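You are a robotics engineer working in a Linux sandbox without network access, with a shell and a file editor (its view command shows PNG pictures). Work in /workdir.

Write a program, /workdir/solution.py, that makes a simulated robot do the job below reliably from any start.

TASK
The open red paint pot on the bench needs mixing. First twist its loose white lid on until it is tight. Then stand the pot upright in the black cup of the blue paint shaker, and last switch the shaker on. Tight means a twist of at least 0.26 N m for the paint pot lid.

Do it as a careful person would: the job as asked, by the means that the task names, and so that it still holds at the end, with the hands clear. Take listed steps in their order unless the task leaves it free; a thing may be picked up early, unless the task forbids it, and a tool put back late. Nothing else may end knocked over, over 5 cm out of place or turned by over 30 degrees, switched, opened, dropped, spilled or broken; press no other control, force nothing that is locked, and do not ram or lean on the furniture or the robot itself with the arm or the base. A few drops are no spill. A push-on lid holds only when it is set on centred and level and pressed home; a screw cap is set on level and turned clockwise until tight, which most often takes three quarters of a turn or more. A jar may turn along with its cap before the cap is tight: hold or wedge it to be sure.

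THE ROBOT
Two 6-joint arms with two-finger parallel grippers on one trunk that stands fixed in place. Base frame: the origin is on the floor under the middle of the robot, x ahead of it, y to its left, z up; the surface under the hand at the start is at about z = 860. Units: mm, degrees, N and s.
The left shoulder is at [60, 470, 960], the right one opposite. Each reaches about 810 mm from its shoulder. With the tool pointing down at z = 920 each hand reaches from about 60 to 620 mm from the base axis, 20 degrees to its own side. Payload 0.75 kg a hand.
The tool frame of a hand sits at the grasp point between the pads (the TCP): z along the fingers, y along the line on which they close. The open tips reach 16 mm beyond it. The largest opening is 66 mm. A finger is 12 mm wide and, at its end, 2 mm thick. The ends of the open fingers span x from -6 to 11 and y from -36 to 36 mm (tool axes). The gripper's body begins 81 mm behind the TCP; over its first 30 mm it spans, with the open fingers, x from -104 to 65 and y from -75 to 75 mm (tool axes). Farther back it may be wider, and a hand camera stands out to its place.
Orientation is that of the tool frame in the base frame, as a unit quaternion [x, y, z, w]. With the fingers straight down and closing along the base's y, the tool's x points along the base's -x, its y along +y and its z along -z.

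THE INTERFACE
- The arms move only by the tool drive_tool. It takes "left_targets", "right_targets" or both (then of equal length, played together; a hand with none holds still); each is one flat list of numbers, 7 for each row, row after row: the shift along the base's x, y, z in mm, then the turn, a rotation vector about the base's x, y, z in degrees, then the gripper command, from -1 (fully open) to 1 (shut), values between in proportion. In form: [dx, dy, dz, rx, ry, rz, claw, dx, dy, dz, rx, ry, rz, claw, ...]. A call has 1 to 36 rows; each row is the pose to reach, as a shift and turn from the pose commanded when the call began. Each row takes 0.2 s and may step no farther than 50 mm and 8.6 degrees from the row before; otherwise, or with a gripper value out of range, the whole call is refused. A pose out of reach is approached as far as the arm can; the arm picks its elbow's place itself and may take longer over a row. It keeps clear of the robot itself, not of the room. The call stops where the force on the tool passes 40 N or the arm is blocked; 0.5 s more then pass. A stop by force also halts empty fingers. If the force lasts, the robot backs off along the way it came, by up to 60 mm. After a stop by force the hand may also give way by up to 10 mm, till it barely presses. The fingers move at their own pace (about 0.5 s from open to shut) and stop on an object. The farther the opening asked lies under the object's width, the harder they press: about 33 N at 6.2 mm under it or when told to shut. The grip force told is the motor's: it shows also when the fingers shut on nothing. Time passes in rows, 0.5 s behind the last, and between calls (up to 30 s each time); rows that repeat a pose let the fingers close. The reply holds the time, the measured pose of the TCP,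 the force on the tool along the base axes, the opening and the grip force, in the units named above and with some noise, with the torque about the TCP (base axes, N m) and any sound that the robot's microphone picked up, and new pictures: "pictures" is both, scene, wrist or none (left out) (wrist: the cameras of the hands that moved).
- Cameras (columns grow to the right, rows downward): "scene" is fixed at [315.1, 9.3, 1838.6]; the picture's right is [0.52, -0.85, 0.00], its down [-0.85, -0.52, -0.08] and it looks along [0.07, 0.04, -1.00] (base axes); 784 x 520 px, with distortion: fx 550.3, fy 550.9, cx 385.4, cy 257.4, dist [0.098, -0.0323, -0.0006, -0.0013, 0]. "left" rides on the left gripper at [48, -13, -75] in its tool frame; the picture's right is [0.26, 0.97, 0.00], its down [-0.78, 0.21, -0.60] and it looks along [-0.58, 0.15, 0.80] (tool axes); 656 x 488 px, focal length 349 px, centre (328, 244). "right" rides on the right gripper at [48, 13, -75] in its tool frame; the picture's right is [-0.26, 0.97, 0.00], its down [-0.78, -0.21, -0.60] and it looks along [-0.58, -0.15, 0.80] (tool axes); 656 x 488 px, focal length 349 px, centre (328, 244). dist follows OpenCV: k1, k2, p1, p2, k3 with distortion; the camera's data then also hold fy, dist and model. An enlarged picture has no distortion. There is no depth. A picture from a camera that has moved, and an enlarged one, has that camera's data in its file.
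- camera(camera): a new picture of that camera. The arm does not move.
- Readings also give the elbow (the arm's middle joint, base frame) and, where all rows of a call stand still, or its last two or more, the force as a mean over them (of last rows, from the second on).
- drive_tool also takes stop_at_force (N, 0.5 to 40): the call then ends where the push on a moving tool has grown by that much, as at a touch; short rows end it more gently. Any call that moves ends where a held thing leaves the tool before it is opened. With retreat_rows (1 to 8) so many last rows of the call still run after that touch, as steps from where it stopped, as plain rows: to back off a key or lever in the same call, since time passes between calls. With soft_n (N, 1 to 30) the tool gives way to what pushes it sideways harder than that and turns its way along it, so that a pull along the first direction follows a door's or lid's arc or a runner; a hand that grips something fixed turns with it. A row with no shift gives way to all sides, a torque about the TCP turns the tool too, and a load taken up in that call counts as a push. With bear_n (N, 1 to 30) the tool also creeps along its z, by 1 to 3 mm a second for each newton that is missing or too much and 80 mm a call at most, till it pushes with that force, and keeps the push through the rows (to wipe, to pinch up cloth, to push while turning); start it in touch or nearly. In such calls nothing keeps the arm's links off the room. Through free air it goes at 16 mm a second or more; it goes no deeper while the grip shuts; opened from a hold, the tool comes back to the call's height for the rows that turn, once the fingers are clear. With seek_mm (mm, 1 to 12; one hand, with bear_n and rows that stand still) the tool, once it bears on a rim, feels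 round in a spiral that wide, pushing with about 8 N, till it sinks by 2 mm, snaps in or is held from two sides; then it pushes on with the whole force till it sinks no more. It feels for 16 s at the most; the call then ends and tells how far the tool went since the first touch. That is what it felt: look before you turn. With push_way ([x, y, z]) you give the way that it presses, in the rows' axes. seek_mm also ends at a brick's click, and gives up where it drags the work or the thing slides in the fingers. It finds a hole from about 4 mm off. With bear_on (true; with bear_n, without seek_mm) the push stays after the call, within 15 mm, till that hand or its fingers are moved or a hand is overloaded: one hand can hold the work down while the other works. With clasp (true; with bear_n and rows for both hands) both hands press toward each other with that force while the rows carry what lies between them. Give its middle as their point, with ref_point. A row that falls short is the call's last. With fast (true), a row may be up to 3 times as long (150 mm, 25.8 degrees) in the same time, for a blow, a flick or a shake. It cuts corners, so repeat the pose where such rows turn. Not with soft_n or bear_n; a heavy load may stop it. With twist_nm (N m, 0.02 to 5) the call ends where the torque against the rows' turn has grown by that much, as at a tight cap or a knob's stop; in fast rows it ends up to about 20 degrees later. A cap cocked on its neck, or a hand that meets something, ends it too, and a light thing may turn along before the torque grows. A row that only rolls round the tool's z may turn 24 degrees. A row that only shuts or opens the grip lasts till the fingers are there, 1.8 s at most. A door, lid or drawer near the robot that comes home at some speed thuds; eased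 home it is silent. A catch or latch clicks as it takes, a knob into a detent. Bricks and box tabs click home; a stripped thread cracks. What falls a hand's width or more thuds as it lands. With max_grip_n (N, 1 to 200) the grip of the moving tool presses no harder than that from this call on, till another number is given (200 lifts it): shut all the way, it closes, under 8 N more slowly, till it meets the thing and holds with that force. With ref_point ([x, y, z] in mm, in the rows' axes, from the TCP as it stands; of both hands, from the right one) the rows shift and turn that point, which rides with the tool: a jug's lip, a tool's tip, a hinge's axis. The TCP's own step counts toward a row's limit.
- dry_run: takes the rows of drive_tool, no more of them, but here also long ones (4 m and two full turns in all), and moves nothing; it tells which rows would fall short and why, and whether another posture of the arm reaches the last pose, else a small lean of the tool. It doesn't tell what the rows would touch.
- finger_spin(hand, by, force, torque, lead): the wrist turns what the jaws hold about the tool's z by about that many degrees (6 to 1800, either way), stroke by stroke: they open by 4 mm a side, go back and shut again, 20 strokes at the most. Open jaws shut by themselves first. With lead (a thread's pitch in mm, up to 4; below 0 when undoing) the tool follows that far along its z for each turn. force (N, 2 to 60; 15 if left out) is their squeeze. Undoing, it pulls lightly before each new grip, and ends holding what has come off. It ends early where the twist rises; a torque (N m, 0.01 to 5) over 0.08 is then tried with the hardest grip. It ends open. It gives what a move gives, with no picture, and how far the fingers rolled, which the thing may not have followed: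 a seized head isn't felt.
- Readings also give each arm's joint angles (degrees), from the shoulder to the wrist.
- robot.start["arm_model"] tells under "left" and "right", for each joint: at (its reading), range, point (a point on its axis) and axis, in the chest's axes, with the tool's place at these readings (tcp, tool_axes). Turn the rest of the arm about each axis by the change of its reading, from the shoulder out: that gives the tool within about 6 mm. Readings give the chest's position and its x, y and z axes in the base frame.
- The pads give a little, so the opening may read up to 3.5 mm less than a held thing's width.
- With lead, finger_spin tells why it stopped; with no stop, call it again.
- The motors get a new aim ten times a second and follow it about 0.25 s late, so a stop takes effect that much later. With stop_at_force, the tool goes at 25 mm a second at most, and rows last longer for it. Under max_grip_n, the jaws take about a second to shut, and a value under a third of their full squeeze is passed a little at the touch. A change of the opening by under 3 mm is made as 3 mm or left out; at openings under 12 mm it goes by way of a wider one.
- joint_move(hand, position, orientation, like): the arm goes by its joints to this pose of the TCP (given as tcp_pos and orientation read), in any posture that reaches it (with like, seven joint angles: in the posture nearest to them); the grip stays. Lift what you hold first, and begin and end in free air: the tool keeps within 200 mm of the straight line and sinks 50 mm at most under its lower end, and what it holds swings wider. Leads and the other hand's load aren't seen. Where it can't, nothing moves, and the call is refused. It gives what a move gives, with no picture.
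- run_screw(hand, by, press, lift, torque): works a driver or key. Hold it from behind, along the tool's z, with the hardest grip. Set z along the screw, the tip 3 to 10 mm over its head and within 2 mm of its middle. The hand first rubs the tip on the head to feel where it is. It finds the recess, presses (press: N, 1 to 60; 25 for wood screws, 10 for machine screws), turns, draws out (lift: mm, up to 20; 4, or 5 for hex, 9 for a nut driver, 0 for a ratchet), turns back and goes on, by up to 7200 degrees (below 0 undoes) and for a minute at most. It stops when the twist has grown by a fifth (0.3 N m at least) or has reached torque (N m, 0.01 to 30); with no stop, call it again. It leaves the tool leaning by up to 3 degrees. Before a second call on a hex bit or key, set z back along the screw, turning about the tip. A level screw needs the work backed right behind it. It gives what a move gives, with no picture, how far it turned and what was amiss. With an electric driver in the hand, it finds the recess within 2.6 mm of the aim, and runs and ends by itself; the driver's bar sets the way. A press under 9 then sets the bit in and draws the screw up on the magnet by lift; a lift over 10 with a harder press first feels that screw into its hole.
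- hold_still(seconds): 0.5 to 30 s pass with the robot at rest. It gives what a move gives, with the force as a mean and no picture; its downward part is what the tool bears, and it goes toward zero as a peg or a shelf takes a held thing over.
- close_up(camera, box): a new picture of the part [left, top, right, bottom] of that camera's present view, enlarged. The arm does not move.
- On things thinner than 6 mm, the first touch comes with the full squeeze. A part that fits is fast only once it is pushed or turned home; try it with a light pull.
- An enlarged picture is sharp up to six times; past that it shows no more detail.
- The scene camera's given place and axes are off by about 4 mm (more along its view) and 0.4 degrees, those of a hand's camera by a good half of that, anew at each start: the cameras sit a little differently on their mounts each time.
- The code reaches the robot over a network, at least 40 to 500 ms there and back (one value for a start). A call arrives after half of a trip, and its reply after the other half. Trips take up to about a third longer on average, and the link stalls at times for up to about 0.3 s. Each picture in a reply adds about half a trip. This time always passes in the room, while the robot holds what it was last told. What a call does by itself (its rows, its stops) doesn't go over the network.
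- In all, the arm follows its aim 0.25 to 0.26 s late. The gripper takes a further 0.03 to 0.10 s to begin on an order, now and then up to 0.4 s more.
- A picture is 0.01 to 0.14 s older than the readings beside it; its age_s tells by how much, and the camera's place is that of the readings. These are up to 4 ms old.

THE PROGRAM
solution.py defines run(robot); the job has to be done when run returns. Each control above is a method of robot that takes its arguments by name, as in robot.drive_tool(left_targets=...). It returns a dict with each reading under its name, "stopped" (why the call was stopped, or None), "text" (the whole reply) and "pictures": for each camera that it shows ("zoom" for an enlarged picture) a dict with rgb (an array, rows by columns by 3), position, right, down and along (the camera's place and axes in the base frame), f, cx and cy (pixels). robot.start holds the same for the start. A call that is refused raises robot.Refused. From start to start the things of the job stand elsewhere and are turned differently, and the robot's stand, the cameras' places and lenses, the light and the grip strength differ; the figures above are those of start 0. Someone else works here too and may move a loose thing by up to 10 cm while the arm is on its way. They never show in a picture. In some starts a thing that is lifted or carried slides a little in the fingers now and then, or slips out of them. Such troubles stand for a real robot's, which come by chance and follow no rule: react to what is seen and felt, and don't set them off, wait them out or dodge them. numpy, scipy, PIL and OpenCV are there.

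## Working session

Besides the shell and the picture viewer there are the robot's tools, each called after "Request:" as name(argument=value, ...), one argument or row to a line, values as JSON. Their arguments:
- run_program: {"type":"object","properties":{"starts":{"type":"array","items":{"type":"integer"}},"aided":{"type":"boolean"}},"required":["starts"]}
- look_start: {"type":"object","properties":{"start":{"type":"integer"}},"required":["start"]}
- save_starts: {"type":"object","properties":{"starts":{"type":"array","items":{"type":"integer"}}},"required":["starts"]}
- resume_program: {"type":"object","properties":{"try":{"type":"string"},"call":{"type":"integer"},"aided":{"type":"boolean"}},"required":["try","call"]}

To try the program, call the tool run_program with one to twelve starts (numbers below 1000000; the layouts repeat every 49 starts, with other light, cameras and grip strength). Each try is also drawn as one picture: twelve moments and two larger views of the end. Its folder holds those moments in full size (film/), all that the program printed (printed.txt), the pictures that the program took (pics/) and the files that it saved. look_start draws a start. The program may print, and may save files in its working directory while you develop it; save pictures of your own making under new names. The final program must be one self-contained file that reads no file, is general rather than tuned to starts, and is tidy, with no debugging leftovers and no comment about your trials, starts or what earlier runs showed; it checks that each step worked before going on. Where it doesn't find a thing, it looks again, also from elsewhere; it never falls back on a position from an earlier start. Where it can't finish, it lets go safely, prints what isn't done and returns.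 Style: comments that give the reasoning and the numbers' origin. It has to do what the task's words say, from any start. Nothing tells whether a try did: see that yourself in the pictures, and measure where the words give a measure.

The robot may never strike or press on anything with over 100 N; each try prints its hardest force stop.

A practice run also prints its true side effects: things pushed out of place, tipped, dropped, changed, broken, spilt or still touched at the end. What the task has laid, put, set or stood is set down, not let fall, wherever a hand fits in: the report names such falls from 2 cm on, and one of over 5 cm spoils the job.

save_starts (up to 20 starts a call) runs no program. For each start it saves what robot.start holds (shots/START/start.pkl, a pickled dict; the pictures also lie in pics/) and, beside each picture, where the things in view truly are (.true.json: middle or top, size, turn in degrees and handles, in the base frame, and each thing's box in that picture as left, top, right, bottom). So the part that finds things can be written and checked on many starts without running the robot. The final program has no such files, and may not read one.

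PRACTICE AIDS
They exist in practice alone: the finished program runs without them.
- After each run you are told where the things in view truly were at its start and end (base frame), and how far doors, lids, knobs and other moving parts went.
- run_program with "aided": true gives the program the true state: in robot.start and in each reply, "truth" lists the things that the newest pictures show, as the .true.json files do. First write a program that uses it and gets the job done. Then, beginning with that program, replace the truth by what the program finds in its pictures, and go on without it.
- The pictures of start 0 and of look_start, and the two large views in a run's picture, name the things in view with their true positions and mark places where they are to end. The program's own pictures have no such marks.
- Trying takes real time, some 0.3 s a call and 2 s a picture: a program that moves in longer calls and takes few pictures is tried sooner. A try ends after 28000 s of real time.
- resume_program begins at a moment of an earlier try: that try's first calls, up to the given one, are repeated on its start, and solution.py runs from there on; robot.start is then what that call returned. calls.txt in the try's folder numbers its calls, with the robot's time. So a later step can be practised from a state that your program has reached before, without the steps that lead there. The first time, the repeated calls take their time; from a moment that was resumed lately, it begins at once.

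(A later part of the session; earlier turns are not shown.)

Request:
run_program(
  starts=[2,10,14,16,17,18,20,21,22,23],
  aided=true,
)

```text
start 2: the program ran to its end; ended at 389 s after 294 calls; force stops 0; side effects: none; picture: runs/035_start2/film.png
truly, at the start (base frame, mm): paint pot middle [326.0, 24.0, 882.0], turned 47.0 degrees; paint shaker cup seat top [608.0, 30.0, 930.0], turned -90.0 degrees; paint shaker mode switch middle [530.0, 2.0, 887.0], turned to -0.0 degrees (shut 0.0, open 40.0); paint pot lid middle [365.0, -61.0, 903.0], turned -60.0 degrees; unpainted cat figure middle [350.0, -120.0, 892.0], turned -80.0 degrees; paint pot middle [365.0, -61.0, 882.0], turned -60.0 degrees; paint pot lid middle [430.0, 29.0, 903.0], turned -85.0 degrees; paint pot middle [430.0, 29.0, 882.0], turned -85.0 degrees; unpainted owl figure middle [380.0, 300.0, 894.0], turned -90.0 degrees; paint pot lid middle [450.0, 200.0, 866.0], turned 180.0 degrees; ultrasonic cleaner start key middle [546.0, 195.0, 902.0], slid to -0.0 (shut 0.0, open 3.0); paint shaker cup middle [608.0, 30.0, 933.0], slid to -0.0 (shut 0.0, open 4.0); paint shaker middle [600.0, 30.0, 890.0], turned -90.0 degrees; plinth middle [370.0, 450.0, 871.0], turned -90.0 degrees; spray booth turntable middle [560.0, -311.0, 880.0], turned to 0.0 degrees (shut 0.0, open 360.0)
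truly, at the end (base frame, mm): paint pot middle [609.0, 32.0, 952.0], turned -112.0 degrees; paint shaker cup seat top [608.0, 33.0, 930.0], turned -91.0 degrees; paint shaker mode switch middle [529.0, 3.0, 899.0], turned to 39.9 degrees (shut 0.0, open 40.0); unpainted cat figure middle [350.0, -120.0, 892.0], turned -80.0 degrees; paint pot lid middle [365.0, -61.0, 903.0], turned -60.0 degrees; paint pot middle [365.0, -61.0, 882.0], turned -60.0 degrees; bench drill power switch middle [535.0, 520.0, 1094.0], turned to -0.0 degrees (shut 0.0, open 40.0); plinth middle [370.0, 450.0, 871.0], turned -90.0 degrees; plinth middle [370.0, 530.0, 871.0], turned -90.0 degrees; paint pot lid middle [430.0, 29.0, 903.0], turned -85.0 degrees; unpainted owl figure middle [380.0, 300.0, 894.0], turned -90.0 degrees; paint pot middle [430.0, 29.0, 882.0], turned -85.0 degrees; bench drill quill middle [580.0, 520.0, 1027.0], slid to 0.0 (shut 0.0, open 56.0); bench drill chuck middle [580.0, 520.0, 992.0], turned to -0.0 degrees (shut 0.0, open 360.0); filament spool middle [380.0, 685.0, 883.0], turned -40.0 degrees; spray booth turntable middle [560.0, -311.0, 880.0], turned to 0.0 degrees (shut 0.0, open 360.0)
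truly, parts that move: paint shaker mode switch turns from 0 (shut) to 40 (open) degrees: -0 at the start, -0 to 40 on the way, 39.9 at the end; ultrasonic cleaner start key slides from 0 (shut) to 3 (open) mm: -0 at the start, -0 to -0 on the way, -0 at the end; paint shaker cup slides from 0 (shut) to 4 (open) mm: -0 at the start, -0 to 0.2 on the way, 0 at the end; spray booth turntable turns from 0 (shut) to 360 (open) degrees: 0 at the start, 0 to 0 on the way, 0 at the end; spray booth fan switch turns from 0 (shut) to 40 (open) degrees: -0 at the start, -0 to -0 on the way, -0 at the end; bench drill quill slides from 0 (shut) to 56 (open) mm: 0 at the start, 0 to 0 on the way, 0 at the end; bench drill chuck turns from 0 (shut) to 360 (open) degrees: -0 at the start, -0 to -0 on the way, -0 at the end; bench drill bit slides from 0 (shut) to 14 (open) mm: -0 at the start, -0 to -0 on the way, -0 at the end
Trouble: the lid isn't to be seen where it was expected.
Trouble: the lid isn't to be seen where it was expected.
Trouble: the lid isn't to be seen where it was expected.
Trouble: the lid isn't to be seen where it was expected.
Done: the lid is tight, the pot stands in the cup and the shaker runs.

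start 10: the program ran to its end; ended at 359 s after 252 calls; force stops 0; side effects: none; picture: runs/035_start10/film.png
truly, at the start (base frame, mm): paint pot middle [428.0, 97.0, 882.0], turned 63.0 degrees; paint shaker cup seat top [608.0, 30.0, 930.0], turned -90.0 degrees; paint shaker mode switch middle [530.0, 2.0, 887.0], turned to -0.0 degrees (shut 0.0, open 40.0); unpainted cat figure middle [350.0, -120.0, 892.0], turned -80.0 degrees; unpainted owl figure middle [380.0, 300.0, 894.0], turned -90.0 degrees; paint pot lid middle [365.0, -179.0, 903.0], turned -60.0 degrees; paint pot lid middle [430.0, -89.0, 903.0], turned -85.0 degrees; paint pot middle [365.0, -179.0, 882.0], turned -60.0 degrees; paint pot middle [430.0, -89.0, 882.0], turned -85.0 degrees; paint pot lid middle [450.0, 200.0, 866.0], turned 180.0 degrees; ultrasonic cleaner start key middle [546.0, 195.0, 902.0], slid to -0.0 (shut 0.0, open 3.0); plinth middle [370.0, 450.0, 871.0], turned -90.0 degrees; bench drill feed lever middle [551.0, 464.0, 1182.0], turned to -0.0 degrees (shut 0.0, open 60.0); paint shaker cup middle [608.0, 30.0, 933.0], slid to -0.0 (shut 0.0, open 4.0); paint shaker middle [600.0, 30.0, 890.0], turned -90.0 degrees; plinth middle [370.0, 530.0, 871.0], turned -90.0 degrees
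truly, at the end (base frame, mm): paint pot middle [607.0, 30.0, 952.0], turned -123.0 degrees; paint shaker cup seat top [607.0, 32.0, 930.0], turned -91.0 degrees; paint shaker mode switch middle [528.0, 4.0, 899.0], turned to 39.9 degrees (shut 0.0, open 40.0); paint pot lid middle [365.0, -179.0, 903.0], turned -60.0 degrees; unpainted cat figure middle [350.0, -120.0, 892.0], turned -80.0 degrees; paint pot middle [365.0, -179.0, 882.0], turned -60.0 degrees; paint pot lid middle [430.0, -89.0, 903.0], turned -85.0 degrees; paint pot middle [430.0, -89.0, 882.0], turned -85.0 degrees; bench drill feed lever middle [551.0, 464.0, 1182.0], turned to -0.0 degrees (shut 0.0, open 60.0); bench drill power switch middle [535.0, 520.0, 1094.0], turned to -0.0 degrees (shut 0.0, open 40.0); plinth middle [370.0, 450.0, 871.0], turned -90.0 degrees; plinth middle [370.0, 530.0, 871.0], turned -90.0 degrees; unpainted owl figure middle [380.0, 300.0, 894.0], turned -90.0 degrees; bench drill quill middle [580.0, 520.0, 1027.0], slid to 0.0 (shut 0.0, open 56.0); bench drill chuck middle [580.0, 520.0, 992.0], turned to -0.0 degrees (shut 0.0, open 360.0); filament spool middle [380.0, 685.0, 883.0], turned -40.0 degrees
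truly, parts that move: paint shaker mode switch turns from 0 (shut) to 40 (open) degrees: -0 at the start, -0 to 40 on the way, 39.9 at the end; ultrasonic cleaner start key slides from 0 (shut) to 3 (open) mm: -0 at the start, -0 to -0 on the way, -0 at the end; bench drill feed lever turns from 0 (shut) to 60 (open) degrees: -0 at the start, -0 to -0 on the way, -0 at the end; paint shaker cup slides from 0 (shut) to 4 (open) mm: -0 at the start, -0 to 0.3 on the way, 0.1 at the end; spray booth fan switch turns from 0 (shut) to 40 (open) degrees: -0 at the start, -0 to -0 on the way, -0 at the end; bench drill quill slides from 0 (shut) to 56 (open) mm: 0 at the start, 0 to 0 on the way, 0 at the end; bench drill chuck turns from 0 (shut) to 360 (open) degrees: -0 at the start, -0 to -0 on the way, -0 at the end; spray booth turntable turns from 0 (shut) to 360 (open) degrees: 0 at the start, 0 to 0 on the way, 0 at the end
Done: the lid is tight, the pot stands in the cup and the shaker runs.

start 14: the program ran to its end; ended at 755 s after 525 calls; force stops 0; side effects: none; picture: runs/035_start14/film.png
truly, at the start (base frame, mm): paint pot middle [481.0, 135.0, 882.0], turned -25.0 degrees; paint shaker cup seat top [608.0, 30.0, 930.0], turned -90.0 degrees; paint shaker mode switch middle [530.0, 2.0, 887.0], turned to -0.0 degrees (shut 0.0, open 40.0); paint pot lid middle [365.0, -65.0, 903.0], turned -60.0 degrees; unpainted cat figure middle [350.0, -120.0, 892.0], turned -80.0 degrees; unpainted owl figure middle [380.0, 300.0, 894.0], turned -90.0 degrees; paint pot middle [365.0, -65.0, 882.0], turned -60.0 degrees; paint pot lid middle [430.0, 25.0, 903.0], turned -85.0 degrees; paint pot lid middle [450.0, 200.0, 866.0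], turned 180.0 degrees; paint pot middle [430.0, 25.0, 882.0], turned -85.0 degrees; ultrasonic cleaner start key middle [546.0, 195.0, 902.0], slid to -0.0 (shut 0.0, open 3.0); plinth middle [370.0, 450.0, 871.0], turned -90.0 degrees; paint shaker cup middle [608.0, 30.0, 933.0], slid to -0.0 (shut 0.0, open 4.0); cleaner tank middle [665.0, 250.0, 955.0], turned -180.0 degrees; paint shaker middle [600.0, 30.0, 890.0], turned -90.0 degrees; plinth middle [370.0, 530.0, 871.0], turned -90.0 degrees
truly, at the end (base frame, mm): paint pot middle [457.0, 191.0, 882.0], turned 99.0 degrees; paint shaker cup seat top [608.0, 30.0, 930.0], turned -90.0 degrees; paint shaker mode switch middle [530.0, 2.0, 887.0], turned to -0.0 degrees (shut 0.0, open 40.0); unpainted cat figure middle [350.0, -120.0, 892.0], turned -80.0 degrees; paint pot lid middle [365.0, -65.0, 903.0], turned -60.0 degrees; paint pot middle [365.0, -65.0, 882.0], turned -60.0 degrees; bench drill feed lever middle [551.0, 464.0, 1182.0], turned to -0.0 degrees (shut 0.0, open 60.0); bench drill power switch middle [535.0, 520.0, 1094.0], turned to -0.0 degrees (shut 0.0, open 40.0); paint pot lid middle [430.0, 25.0, 903.0], turned -85.0 degrees; plinth middle [370.0, 450.0, 871.0], turned -90.0 degrees; plinth middle [370.0, 530.0, 871.0], turned -90.0 degrees; paint pot middle [430.0, 25.0, 882.0], turned -85.0 degrees; unpainted owl figure middle [380.0, 300.0, 894.0], turned -90.0 degrees; spray booth turntable middle [560.0, -311.0, 880.0], turned to 0.0 degrees (shut 0.0, open 360.0); bench drill quill middle [580.0, 520.0, 1027.0], slid to 0.0 (shut 0.0, open 56.0); filament spool middle [380.0, 685.0, 883.0], turned -40.0 degrees
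truly, parts that move: paint shaker mode switch turns from 0 (shut) to 40 (open) degrees: -0 at the start, -0 to -0 on the way, -0 at the end; ultrasonic cleaner start key slides from 0 (shut) to 3 (open) mm: -0 at the start, -0 to -0 on the way, -0 at the end; paint shaker cup slides from 0 (shut) to 4 (open) mm: -0 at the start, -0 to -0 on the way, -0 at the end; bench drill quill slides from 0 (shut) to 56 (open) mm: 0 at the start, 0 to 0 on the way, 0 at the end; bench drill chuck turns from 0 (shut) to 360 (open) degrees: -0 at the start, -0 to -0 on the way, -0 at the end; bench drill bit slides from 0 (shut) to 14 (open) mm: -0 at the start, -0 to -0 on the way, -0 at the end; spray booth turntable turns from 0 (shut) to 360 (open) degrees: 0 at the start, 0 to 0 on the way, 0 at the end; paint shaker shaft slides from -3 (shut) to 3 (open) mm: 0 at the start, 0 to 0 on the way, 0 at the end
Trouble: stopped in row 4 (right hand): the held thing left the tool; the commanded pose is now the measured one.
Trouble: the right hand didn't get the pot.
Trouble: the right hand didn't get the pot.
Trouble: the right hand didn't get the pot.
Trouble: the lid has been moved.
Trouble: the lid has been moved.
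Trouble: the lid isn't to be seen where it was expected.
Trouble: the lid isn't to be seen where it was expected.
Trouble: the lid isn't to be seen where it was expected.
Trouble: the lid isn't to be seen where it was expected.
Trouble: the lid isn't to be seen where it was expected.
Trouble: the lid isn't to be seen where it was expected.
Not done: tightening the lid, standing the pot in the cup, switching on

start 16: the program ran to its end; ended at 408 s after 237 calls; force stops 0; side effects: none; picture: runs/035_start16/film.png
truly, at the start (base frame, mm): paint pot middle [301.0, 52.0, 882.0], turned 80.0 degrees; paint shaker cup seat top [608.0, 30.0, 930.0], turned -90.0 degrees; paint shaker mode switch middle [530.0, 2.0, 887.0], turned to -0.0 degrees (shut 0.0, open 40.0); paint pot lid middle [365.0, -39.0, 903.0], turned -60.0 degrees; paint pot middle [365.0, -39.0, 882.0], turned -60.0 degrees; unpainted owl figure middle [380.0, 300.0, 894.0], turned -90.0 degrees; unpainted cat figure middle [350.0, -120.0, 892.0], turned -80.0 degrees; paint pot lid middle [430.0, 51.0, 903.0], turned -85.0 degrees; paint pot lid middle [450.0, 200.0, 866.0], turned 180.0 degrees; paint pot middle [430.0, 51.0, 882.0], turned -85.0 degrees; ultrasonic cleaner start key middle [546.0, 195.0, 902.0], slid to -0.0 (shut 0.0, open 3.0); plinth middle [370.0, 450.0, 871.0], turned -90.0 degrees; paint shaker cup middle [608.0, 30.0, 933.0], slid to -0.0 (shut 0.0, open 4.0); paint shaker middle [600.0, 30.0, 890.0], turned -90.0 degrees; cleaner tank middle [665.0, 250.0, 955.0], turned 180.0 degrees; ultrasonic cleaner middle [650.0, 250.0, 895.0], turned -90.0 degrees
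truly, at the end (base frame, mm): paint pot middle [606.0, 25.0, 952.0], turned -97.0 degrees; paint shaker cup seat top [608.0, 28.0, 930.0], turned -90.0 degrees; paint shaker mode switch middle [529.0, 2.0, 899.0], turned to 39.9 degrees (shut 0.0, open 40.0); unpainted cat figure middle [350.0, -120.0, 892.0], turned -80.0 degrees; paint pot lid middle [365.0, -39.0, 903.0], turned -60.0 degrees; bench drill feed lever middle [552.0, 464.0, 1182.0], turned to -0.0 degrees (shut 0.0, open 60.0); paint pot middle [365.0, -39.0, 882.0], turned -60.0 degrees; bench drill power switch middle [535.0, 520.0, 1094.0], turned to -0.0 degrees (shut 0.0, open 40.0); plinth middle [370.0, 450.0, 871.0], turned -90.0 degrees; plinth middle [370.0, 530.0, 871.0], turned -90.0 degrees; unpainted owl figure middle [380.0, 300.0, 894.0], turned -90.0 degrees; paint pot lid middle [430.0, 51.0, 903.0], turned -85.0 degrees; bench drill quill middle [580.0, 520.0, 1027.0], slid to 0.0 (shut 0.0, open 56.0); paint pot middle [430.0, 51.0, 882.0], turned -85.0 degrees; spray booth turntable middle [560.0, -311.0, 880.0], turned to 0.0 degrees (shut 0.0, open 360.0); bench drill chuck middle [580.0, 520.0, 992.0], turned to -0.0 degrees (shut 0.0, open 360.0)
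truly, parts that move: paint shaker mode switch turns from 0 (shut) to 40 (open) degrees: -0 at the start, -0 to 39.9 on the way, 39.9 at the end; ultrasonic cleaner start key slides from 0 (shut) to 3 (open) mm: -0 at the start, -0 to -0 on the way, -0 at the end; paint shaker cup slides from 0 (shut) to 4 (open) mm: -0 at the start, -0 to 0.1 on the way, 0 at the end; bench drill quill slides from 0 (shut) to 56 (open) mm: 0 at the start, 0 to 0 on the way, 0 at the end; spray booth turntable turns from 0 (shut) to 360 (open) degrees: 0 at the start, 0 to 0 on the way, 0 at the end; paint shaker shaft slides from -3 (shut) to 3 (open) mm: 0 at the start, -3 to 3 on the way, 3 at the end; figure bench second top drawer slides from 0 (shut) to 400 (open) mm: 0 at the start, 0 to 0 on the way, 0 at the end; bench drill chuck turns from 0 (shut) to 360 (open) degrees: -0 at the start, -0 to -0 on the way, -0 at the end
Done: the lid is tight, the pot stands in the cup and the shaker runs.

start 17: the program ran to its end; ended at 360 s after 232 calls; force stops 0; side effects: none; picture: runs/035_start17/film.png
truly, at the start (base frame, mm): paint pot middle [392.0, 134.0, 882.0], turned 147.0 degrees; paint shaker cup seat top [608.0, 30.0, 930.0], turned -90.0 degrees; paint shaker mode switch middle [530.0, 2.0, 887.0], turned to -0.0 degrees (shut 0.0, open 40.0); paint pot lid middle [314.0, -10.0, 903.0], turned -60.0 degrees; paint pot middle [314.0, -10.0, 882.0], turned -60.0 degrees; paint pot lid middle [379.0, 80.0, 903.0], turned -85.0 degrees; unpainted cat figure middle [350.0, -120.0, 892.0], turned -80.0 degrees; unpainted owl figure middle [380.0, 300.0, 894.0], turned -90.0 degrees; paint pot middle [379.0, 80.0, 882.0], turned -85.0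 degrees; paint pot lid middle [450.0, 200.0, 866.0], turned 180.0 degrees; ultrasonic cleaner start key middle [546.0, 195.0, 902.0], slid to -0.0 (shut 0.0, open 3.0); paint shaker cup middle [608.0, 30.0, 933.0], slid to -0.0 (shut 0.0, open 4.0); plinth middle [370.0, 450.0, 871.0], turned -90.0 degrees; bench drill feed lever middle [552.0, 464.0, 1182.0], turned to -0.0 degrees (shut 0.0, open 60.0); paint shaker middle [600.0, 30.0, 890.0], turned -90.0 degrees; cleaner tank middle [665.0, 250.0, 955.0], turned 180.0 degrees
truly, at the end (base frame, mm): paint pot middle [608.0, 30.0, 952.0], turned -57.0 degrees; paint shaker cup seat top [607.0, 28.0, 930.0], turned -91.0 degrees; paint shaker mode switch middle [528.0, 4.0, 899.0], turned to 39.9 degrees (shut 0.0, open 40.0); unpainted cat figure middle [350.0, -120.0, 892.0], turned -80.0 degrees; paint pot lid middle [314.0, -10.0, 903.0], turned -60.0 degrees; paint pot middle [314.0, -10.0, 882.0], turned -60.0 degrees; bench drill power switch middle [535.0, 520.0, 1094.0], turned to -0.0 degrees (shut 0.0, open 40.0); bench drill feed lever middle [552.0, 464.0, 1182.0], turned to -0.0 degrees (shut 0.0, open 60.0); plinth middle [370.0, 450.0, 871.0], turned -90.0 degrees; plinth middle [370.0, 530.0, 871.0], turned -90.0 degrees; unpainted owl figure middle [380.0, 300.0, 894.0], turned -90.0 degrees; paint pot lid middle [379.0, 80.0, 903.0], turned -85.0 degrees; bench drill quill middle [580.0, 520.0, 1027.0], slid to 0.0 (shut 0.0, open 56.0); paint pot middle [379.0, 80.0, 882.0], turned -85.0 degrees; bench drill chuck middle [580.0, 520.0, 992.0], turned to -0.0 degrees (shut 0.0, open 360.0); filament spool middle [380.0, 685.0, 883.0], turned -40.0 degrees
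truly, parts that move: paint shaker mode switch turns from 0 (shut) to 40 (open) degrees: -0 at the start, -0 to 40 on the way, 39.9 at the end; ultrasonic cleaner start key slides from 0 (shut) to 3 (open) mm: -0 at the start, -0 to -0 on the way, -0 at the end; paint shaker cup slides from 0 (shut) to 4 (open) mm: -0 at the start, -0 to 0.1 on the way, 0.1 at the end; bench drill feed lever turns from 0 (shut) to 60 (open) degrees: -0 at the start, -0 to -0 on the way, -0 at the end; bench drill power switch turns from 0 (shut) to 40 (open) degrees: -0 at the start, -0 to -0 on the way, -0 at the end; bench drill quill slides from 0 (shut) to 56 (open) mm: 0 at the start, 0 to 0 on the way, 0 at the end; bench drill chuck turns from 0 (shut) to 360 (open) degrees: -0 at the start, -0 to -0 on the way, -0 at the end; bench drill bit slides from 0 (shut) to 14 (open) mm: -0 at the start, -0 to -0 on the way, -0 at the end
Done: the lid is tight, the pot stands in the cup and the shaker runs.

start 18: the program ran to its end; ended at 378 s after 224 calls; force stops 0; side effects: none; picture: runs/035_start18/film.png
truly, at the start (base frame, mm): paint pot middle [410.0, 103.0, 882.0], turned -32.0 degrees; paint shaker cup seat top [608.0, 30.0, 930.0], turned -90.0 degrees; paint shaker mode switch middle [530.0, 2.0, 887.0], turned to -0.0 degrees (shut 0.0, open 40.0); unpainted cat figure middle [350.0, -120.0, 892.0], turned -80.0 degrees; unpainted owl figure middle [380.0, 300.0, 894.0], turned -90.0 degrees; paint pot lid middle [406.0, -10.0, 903.0], turned -60.0 degrees; paint pot middle [406.0, -10.0, 882.0], turned -60.0 degrees; paint pot lid middle [450.0, 200.0, 866.0], turned 180.0 degrees; paint pot lid middle [471.0, 80.0, 903.0],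 turned -85.0 degrees; paint pot middle [471.0, 80.0, 882.0], turned -85.0 degrees; ultrasonic cleaner start key middle [546.0, 195.0, 902.0], slid to -0.0 (shut 0.0, open 3.0); plinth middle [370.0, 450.0, 871.0], turned -90.0 degrees; paint shaker cup middle [608.0, 30.0, 933.0], slid to -0.0 (shut 0.0, open 4.0); paint shaker middle [600.0, 30.0, 890.0], turned -90.0 degrees; cleaner tank middle [665.0, 250.0, 955.0], turned 180.0 degrees; ultrasonic cleaner middle [650.0, 250.0, 895.0], turned -90.0 degrees
truly, at the end (base frame, mm): paint pot middle [608.0, 24.0, 952.0], turned 148.0 degrees; paint shaker cup seat top [607.0, 27.0, 930.0], turned -91.0 degrees; paint shaker mode switch middle [529.0, 4.0, 899.0], turned to 39.9 degrees (shut 0.0, open 40.0); unpainted cat figure middle [350.0, -120.0, 892.0], turned -80.0 degrees; bench drill power switch middle [535.0, 520.0, 1094.0], turned to -0.0 degrees (shut 0.0, open 40.0); paint pot lid middle [406.0, -10.0, 903.0], turned -60.0 degrees; paint pot middle [406.0, -10.0, 882.0], turned -60.0 degrees; plinth middle [370.0, 450.0, 871.0], turned -90.0 degrees; plinth middle [370.0, 530.0, 871.0], turned -90.0 degrees; unpainted owl figure middle [380.0, 300.0, 894.0], turned -90.0 degrees; bench drill quill middle [580.0, 520.0, 1027.0], slid to 0.0 (shut 0.0, open 56.0); spray booth turntable middle [560.0, -311.0, 880.0], turned to 0.0 degrees (shut 0.0, open 360.0); bench drill chuck middle [580.0, 520.0, 992.0], turned to -0.0 degrees (shut 0.0, open 360.0); filament spool middle [380.0, 685.0, 883.0], turned -40.0 degrees; paint pot lid middle [471.0, 80.0, 903.0], turned -85.0 degrees; paint pot middle [471.0, 80.0, 882.0], turned -85.0 degrees
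truly, parts that move: paint shaker mode switch turns from 0 (shut) to 40 (open) degrees: -0 at the start, -0 to 40 on the way, 39.9 at the end; ultrasonic cleaner start key slides from 0 (shut) to 3 (open) mm: -0 at the start, -0 to -0 on the way, -0 at the end; paint shaker cup slides from 0 (shut) to 4 (open) mm: -0 at the start, -0 to 0.7 on the way, -0 at the end; spray booth fan switch turns from 0 (shut) to 40 (open) degrees: -0 at the start, -0 to -0 on the way, -0 at the end; bench drill quill slides from 0 (shut) to 56 (open) mm: 0 at the start, 0 to 0 on the way, 0 at the end; bench drill chuck turns from 0 (shut) to 360 (open) degrees: -0 at the start, -0 to -0 on the way, -0 at the end; spray booth turntable turns from 0 (shut) to 360 (open) degrees: 0 at the start, 0 to 0 on the way, 0 at the end; paint shaker shaft slides from -3 (shut) to 3 (open) mm: 0 at the start, -3 to 1.9 on the way, -3 at the end
Done: the lid is tight, the pot stands in the cup and the shaker runs.

start 20: the program ran to its end; ended at 417 s after 288 calls; force stops 0; side effects: none; picture: runs/035_start20/film.png
truly, at the start (base frame, mm): paint pot middle [375.0, 216.0, 882.0], turned -102.0 degrees; paint shaker cup seat top [608.0, 30.0, 930.0], turned -90.0 degrees; paint shaker mode switch middle [530.0, 2.0, 887.0], turned to -0.0 degrees (shut 0.0, open 40.0); paint pot lid middle [365.0, -38.0, 903.0], turned -60.0 degrees; unpainted cat figure middle [350.0, -120.0, 892.0], turned -80.0 degrees; paint pot middle [365.0, -38.0, 882.0], turned -60.0 degrees; unpainted owl figure middle [380.0, 300.0, 894.0], turned -90.0 degrees; paint pot lid middle [430.0, 52.0, 903.0], turned -85.0 degrees; paint pot middle [430.0, 52.0, 882.0], turned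 -85.0 degrees; paint pot lid middle [450.0, 200.0, 866.0], turned 180.0 degrees; plinth middle [370.0, 450.0, 871.0], turned -90.0 degrees; bench drill feed lever middle [551.0, 464.0, 1182.0], turned to -0.0 degrees (shut 0.0, open 60.0); ultrasonic cleaner start key middle [546.0, 195.0, 902.0], slid to -0.0 (shut 0.0, open 3.0); paint shaker cup middle [608.0, 30.0, 933.0], slid to -0.0 (shut 0.0, open 4.0); bench drill power switch middle [535.0, 520.0, 1094.0], turned to -0.0 degrees (shut 0.0, open 40.0); paint shaker middle [600.0, 30.0, 890.0], turned -90.0 degrees
truly, at the end (base frame, mm): paint pot middle [608.0, 29.0, 952.0], turned 32.0 degrees; paint shaker cup seat top [608.0, 27.0, 930.0], turned -90.0 degrees; paint shaker mode switch middle [529.0, 3.0, 899.0], turned to 39.9 degrees (shut 0.0, open 40.0); unpainted cat figure middle [350.0, -120.0, 892.0], turned -80.0 degrees; paint pot lid middle [365.0, -38.0, 903.0], turned -60.0 degrees; bench drill feed lever middle [551.0, 464.0, 1182.0], turned to -0.0 degrees (shut 0.0, open 60.0); bench drill power switch middle [535.0, 520.0, 1094.0], turned to -0.0 degrees (shut 0.0, open 40.0); paint pot middle [365.0, -38.0, 882.0], turned -60.0 degrees; plinth middle [370.0, 450.0, 871.0], turned -90.0 degrees; plinth middle [370.0, 530.0, 871.0], turned -90.0 degrees; unpainted owl figure middle [380.0, 300.0, 894.0], turned -90.0 degrees; bench drill quill middle [580.0, 520.0, 1027.0], slid to 0.0 (shut 0.0, open 56.0); paint pot lid middle [430.0, 52.0, 903.0], turned -85.0 degrees; bench drill chuck middle [580.0, 520.0, 992.0], turned to -0.0 degrees (shut 0.0, open 360.0); spray booth turntable middle [560.0, -311.0, 880.0], turned to 0.0 degrees (shut 0.0, open 360.0); paint pot middle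 [430.0, 52.0, 882.0], turned -85.0 degrees
truly, parts that move: paint shaker mode switch turns from 0 (shut) to 40 (open) degrees: -0 at the start, -0 to 39.9 on the way, 39.9 at the end; bench drill feed lever turns from 0 (shut) to 60 (open) degrees: -0 at the start, -0 to -0 on the way, -0 at the end; ultrasonic cleaner start key slides from 0 (shut) to 3 (open) mm: -0 at the start, -0 to -0 on the way, -0 at the end; paint shaker cup slides from 0 (shut) to 4 (open) mm: -0 at the start, -0 to 0.1 on the way, 0.1 at the end; bench drill power switch turns from 0 (shut) to 40 (open) degrees: -0 at the start, -0 to -0 on the way, -0 at the end; spray booth fan switch turns from 0 (shut) to 40 (open) degrees: -0 at the start, -0 to -0 on the way, -0 at the end; bench drill quill slides from 0 (shut) to 56 (open) mm: 0 at the start, 0 to 0 on the way, 0 at the end; bench drill chuck turns from 0 (shut) to 360 (open) degrees: -0 at the start, -0 to -0 on the way, -0 at the end
Trouble: the lid isn't to be seen where it was expected.
Trouble: the lid isn't to be seen where it was expected.
Trouble: the lid isn't to be seen where it was expected.
Done: the lid is tight, the pot stands in the cup and the shaker runs.

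start 21: the program ran to its end; ended at 371 s after 228 calls; force stops 0; side effects: none; picture: runs/035_start21/film.png
truly, at the start (base frame, mm): paint pot middle [503.0, 160.0, 882.0], turned -133.0 degrees; paint shaker cup seat top [608.0, 30.0, 930.0], turned -90.0 degrees; paint shaker mode switch middle [530.0, 2.0, 887.0], turned to -0.0 degrees (shut 0.0, open 40.0); unpainted cat figure middle [350.0, -120.0, 892.0], turned -80.0 degrees; paint pot lid middle [415.0, -10.0, 903.0], turned -60.0 degrees; paint pot middle [415.0, -10.0, 882.0], turned -60.0 degrees; unpainted owl figure middle [380.0, 300.0, 894.0], turned -90.0 degrees; paint pot lid middle [480.0, 80.0, 903.0], turned -85.0 degrees; paint pot lid middle [450.0, 200.0, 866.0], turned 180.0 degrees; paint pot middle [480.0, 80.0, 882.0], turned -85.0 degrees; ultrasonic cleaner start key middle [546.0, 195.0, 902.0], slid to -0.0 (shut 0.0, open 3.0); plinth middle [370.0, 450.0, 871.0], turned -90.0 degrees; paint shaker cup middle [608.0, 30.0, 933.0], slid to -0.0 (shut 0.0, open 4.0); paint shaker middle [600.0, 30.0, 890.0], turned -90.0 degrees; plinth middle [370.0, 530.0, 871.0], turned -90.0 degrees; cleaner tank middle [665.0, 250.0, 955.0], turned 180.0 degrees
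truly, at the end (base frame, mm): paint pot middle [608.0, 35.0, 952.0], turned 21.0 degrees; paint shaker cup seat top [608.0, 32.0, 930.0], turned -91.0 degrees; paint shaker mode switch middle [529.0, 3.0, 899.0], turned to 39.9 degrees (shut 0.0, open 40.0); unpainted cat figure middle [350.0, -120.0, 892.0], turned -80.0 degrees; bench drill power switch middle [535.0, 520.0, 1094.0], turned to -0.0 degrees (shut 0.0, open 40.0); paint pot lid middle [415.0, -10.0, 903.0], turned -60.0 degrees; plinth middle [370.0, 450.0, 871.0], turned -90.0 degrees; paint pot middle [415.0, -10.0, 882.0], turned -60.0 degrees; plinth middle [370.0, 530.0, 871.0], turned -90.0 degrees; unpainted owl figure middle [380.0, 300.0, 894.0], turned -90.0 degrees; bench drill quill middle [580.0, 520.0, 1027.0], slid to 0.0 (shut 0.0, open 56.0); bench drill chuck middle [580.0, 520.0, 992.0], turned to -0.0 degrees (shut 0.0, open 360.0); filament spool middle [380.0, 685.0, 883.0], turned -40.0 degrees; paint pot lid middle [480.0, 80.0, 903.0], turned -85.0 degrees; paint pot middle [480.0, 80.0, 882.0], turned -85.0 degrees; bench drill middle [620.0, 520.0, 1010.0], turned -90.0 degrees
truly, parts that move: paint shaker mode switch turns from 0 (shut) to 40 (open) degrees: -0 at the start, -0 to 40 on the way, 39.9 at the end; ultrasonic cleaner start key slides from 0 (shut) to 3 (open) mm: -0 at the start, -0 to -0 on the way, -0 at the end; paint shaker cup slides from 0 (shut) to 4 (open) mm: -0 at the start, -0 to 0.2 on the way, -0 at the end; spray booth turntable turns from 0 (shut) to 360 (open) degrees: 0 at the start, 0 to 0 on the way, 0 at the end; paint shaker shaft slides from -3 (shut) to 3 (open) mm: 0 at the start, -3 to 2.7 on the way, -1.8 at the end; bench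 drill quill slides from 0 (shut) to 56 (open) mm: 0 at the start, 0 to 0 on the way, 0 at the end; bench drill chuck turns from 0 (shut) to 360 (open) degrees: -0 at the start, -0 to -0 on the way, -0 at the end; bench drill bit slides from 0 (shut) to 14 (open) mm: -0 at the start, -0 to -0 on the way, -0 at the end
Done: the lid is tight, the pot stands in the cup and the shaker runs.

start 22: the program ran to its end; ended at 383 s after 286 calls; force stops 0; side effects: paint was dropped, not set down; picture: runs/035_start22/film.png
truly, at the start (base frame, mm): paint pot middle [306.0, 233.0, 882.0], turned -118.0 degrees; paint shaker cup seat top [608.0, -20.0, 930.0], turned -90.0 degrees; paint shaker mode switch middle [530.0, -48.0, 887.0], turned to -0.0 degrees (shut 0.0, open 40.0); paint pot lid middle [365.0, -3.0, 903.0], turned -60.0 degrees; paint pot middle [365.0, -3.0, 882.0], turned -60.0 degrees; unpainted cat figure middle [350.0, -170.0, 892.0], turned -80.0 degrees; unpainted owl figure middle [380.0, 250.0, 894.0], turned -90.0 degrees; paint pot lid middle [430.0, 87.0, 903.0], turned -85.0 degrees; paint pot middle [430.0, 87.0, 882.0], turned -85.0 degrees; bench drill feed lever middle [551.0, 414.0, 1182.0], turned to -0.0 degrees (shut 0.0, open 60.0); plinth middle [370.0, 400.0, 871.0], turned -90.0 degrees; paint pot lid middle [450.0, 150.0, 866.0], turned 180.0 degrees; bench drill power switch middle [535.0, 470.0, 1094.0], turned to -0.0 degrees (shut 0.0, open 40.0); paint shaker cup middle [608.0, -20.0, 933.0], slid to -0.0 (shut 0.0, open 4.0); ultrasonic cleaner start key middle [546.0, 145.0, 902.0], slid to -0.0 (shut 0.0, open 3.0); paint shaker middle [600.0, -20.0, 890.0], turned -90.0 degrees
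truly, at the end (base frame, mm): paint pot middle [396.0, 117.0, 876.0], turned 171.0 degrees; paint shaker cup seat top [608.0, -20.0, 930.0], turned -90.0 degrees; paint shaker mode switch middle [530.0, -48.0, 887.0], turned to -0.0 degrees (shut 0.0, open 40.0); unpainted cat figure middle [350.0, -170.0, 892.0], turned -80.0 degrees; bench drill power switch middle [535.0, 470.0, 1094.0], turned to -0.0 degrees (shut 0.0, open 40.0); paint pot lid middle [365.0, -3.0, 903.0], turned -60.0 degrees; bench drill feed lever middle [551.0, 414.0, 1182.0], turned to -0.0 degrees (shut 0.0, open 60.0); paint pot middle [365.0, -3.0, 882.0], turned -60.0 degrees; plinth middle [370.0, 480.0, 871.0], turned -90.0 degrees; plinth middle [370.0, 400.0, 871.0], turned -90.0 degrees; bench drill quill middle [580.0, 470.0, 1027.0], slid to 0.0 (shut 0.0, open 56.0); filament spool middle [380.0, 635.0, 883.0], turned -40.0 degrees; bench drill chuck middle [580.0, 470.0, 992.0], turned to -0.0 degrees (shut 0.0, open 360.0); unpainted owl figure middle [380.0, 250.0, 894.0], turned -90.0 degrees; paint pot lid middle [430.0, 87.0, 903.0], turned -85.0 degrees; bench drill bit middle [580.0, 470.0, 962.0], slid to -0.0 (shut 0.0, open 14.0)
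truly, parts that move: paint shaker mode switch turns from 0 (shut) to 40 (open) degrees: -0 at the start, -0 to -0 on the way, -0 at the end; bench drill feed lever turns from 0 (shut) to 60 (open) degrees: -0 at the start, -0 to -0 on the way, -0 at the end; bench drill power switch turns from 0 (shut) to 40 (open) degrees: -0 at the start, -0 to -0 on the way, -0 at the end; paint shaker cup slides from 0 (shut) to 4 (open) mm: -0 at the start, -0 to -0 on the way, -0 at the end; ultrasonic cleaner start key slides from 0 (shut) to 3 (open) mm: -0 at the start, -0 to -0 on the way, -0 at the end; bench drill quill slides from 0 (shut) to 56 (open) mm: 0 at the start, 0 to 0 on the way, 0 at the end; bench drill chuck turns from 0 (shut) to 360 (open) degrees: -0 at the start, -0 to -0 on the way, -0 at the end; spray booth turntable turns from 0 (shut) to 360 (open) degrees: 0 at the start, 0 to 0 on the way, 0 at the end
Trouble: the right hand didn't get the pot.
Trouble: the lid isn't to be seen where it was expected.
Trouble: the lid isn't to be seen where it was expected.
Trouble: the lid isn't to be seen where it was expected.
Trouble: the lid isn't to be seen where it was expected.
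Trouble: the lid isn't to be seen where it was expected.
Trouble: the lid isn't to be seen where it was expected.
Trouble: the lid isn't to be seen where it was expected.
Trouble: the lid isn't to be seen where it was expected.
Trouble: the lid isn't to be seen where it was expected.
Trouble: the lid isn't to be seen where it was expected.
Trouble: the lid isn't to be seen where it was expected.
Not done: tightening the lid, standing the pot in the cup, switching on

start 23: the program ran to its end; ended at 545 s after 415 calls; force stops 0; side effects: none; picture: runs/035_start23/film.png
truly, at the start (base frame, mm): paint pot middle [344.0, 129.0, 882.0], turned -18.0 degrees; paint shaker cup seat top [608.0, -20.0, 930.0], turned -90.0 degrees; paint shaker mode switch middle [530.0, -48.0, 887.0], turned to -0.0 degrees (shut 0.0, open 40.0); paint pot lid middle [365.0, -93.0, 903.0], turned -60.0 degrees; unpainted owl figure middle [380.0, 250.0, 894.0], turned -90.0 degrees; paint pot middle [365.0, -93.0, 882.0], turned -60.0 degrees; unpainted cat figure middle [350.0, -170.0, 892.0], turned -80.0 degrees; paint pot lid middle [430.0, -3.0, 903.0], turned -85.0 degrees; paint pot middle [430.0, -3.0, 882.0], turned -85.0 degrees; paint pot lid middle [450.0, 150.0, 866.0], turned 180.0 degrees; ultrasonic cleaner start key middle [546.0, 145.0, 902.0], slid to -0.0 (shut 0.0, open 3.0); plinth middle [370.0, 400.0, 871.0], turned -90.0 degrees; bench drill feed lever middle [551.0, 414.0, 1182.0], turned to -0.0 degrees (shut 0.0, open 60.0); paint shaker cup middle [608.0, -20.0, 933.0], slid to -0.0 (shut 0.0, open 4.0); bench drill power switch middle [535.0, 470.0, 1094.0], turned to -0.0 degrees (shut 0.0, open 40.0); paint shaker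 middle [600.0, -20.0, 890.0], turned -90.0 degrees
truly, at the end (base frame, mm): paint pot middle [605.0, -22.0, 952.0], turned 172.0 degrees; paint shaker cup seat top [608.0, -24.0, 930.0], turned -89.0 degrees; paint shaker mode switch middle [530.0, -51.0, 899.0], turned to 39.9 degrees (shut 0.0, open 40.0); unpainted cat figure middle [350.0, -170.0, 892.0], turned -80.0 degrees; paint pot lid middle [365.0, -93.0, 903.0], turned -60.0 degrees; paint pot middle [365.0, -93.0, 882.0], turned -60.0 degrees; bench drill power switch middle [535.0, 470.0, 1094.0], turned to -0.0 degrees (shut 0.0, open 40.0); bench drill feed lever middle [551.0, 414.0, 1182.0], turned to -0.0 degrees (shut 0.0, open 60.0); paint pot lid middle [430.0, -3.0, 903.0], turned -85.0 degrees; paint pot middle [430.0, -3.0, 882.0], turned -85.0 degrees; plinth middle [370.0, 480.0, 871.0], turned -90.0 degrees; plinth middle [370.0, 400.0, 871.0], turned -90.0 degrees; unpainted owl figure middle [380.0, 250.0, 894.0], turned -90.0 degrees; bench drill quill middle [580.0, 470.0, 1027.0], slid to 0.0 (shut 0.0, open 56.0); filament spool middle [380.0, 635.0, 883.0], turned -40.0 degrees; bench drill chuck middle [580.0, 470.0, 992.0], turned to -0.0 degrees (shut 0.0, open 360.0)
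truly, parts that move: paint shaker mode switch turns from 0 (shut) to 40 (open) degrees: -0 at the start, -0 to 39.9 on the way, 39.9 at the end; ultrasonic cleaner start key slides from 0 (shut) to 3 (open) mm: -0 at the start, -0 to -0 on the way, -0 at the end; bench drill feed lever turns from 0 (shut) to 60 (open) degrees: -0 at the start, -0 to -0 on the way, -0 at the end; paint shaker cup slides from 0 (shut) to 4 (open) mm: -0 at the start, -0 to 0.2 on the way, 0 at the end; bench drill power switch turns from 0 (shut) to 40 (open) degrees: -0 at the start, -0 to -0 on the way, -0 at the end; bench drill quill slides from 0 (shut) to 56 (open) mm: 0 at the start, 0 to 0 on the way, 0 at the end; bench drill chuck turns from 0 (shut) to 360 (open) degrees: -0 at the start, -0 to -0 on the way, -0 at the end; spray booth turntable turns from 0 (shut) to 360 (open) degrees: 0 at the start, 0 to 0 on the way, 0 at the end
Trouble: stopped in row 3 (left hand): the held thing left the tool; the commanded pose is now the measured one.
Trouble: the lid isn't to be seen where it was expected.
Trouble: the lid isn't to be seen where it was expected.
Trouble: stopped in row 3 (left hand): the held thing left the tool; the commanded pose is now the measured one.
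Trouble: the lid isn't to be seen where it was expected.
Trouble: the lid isn't to be seen where it was expected.
Trouble: the left hand doesn't get to its place.
Trouble: the lid isn't to be seen where it was expected.
Trouble: the lid isn't to be seen where it was expected.
Trouble: the lid isn't to be seen where it was expected.
Trouble: the lid isn't to be seen where it was expected.
Not done: standing the pot in the cup, switching on
```

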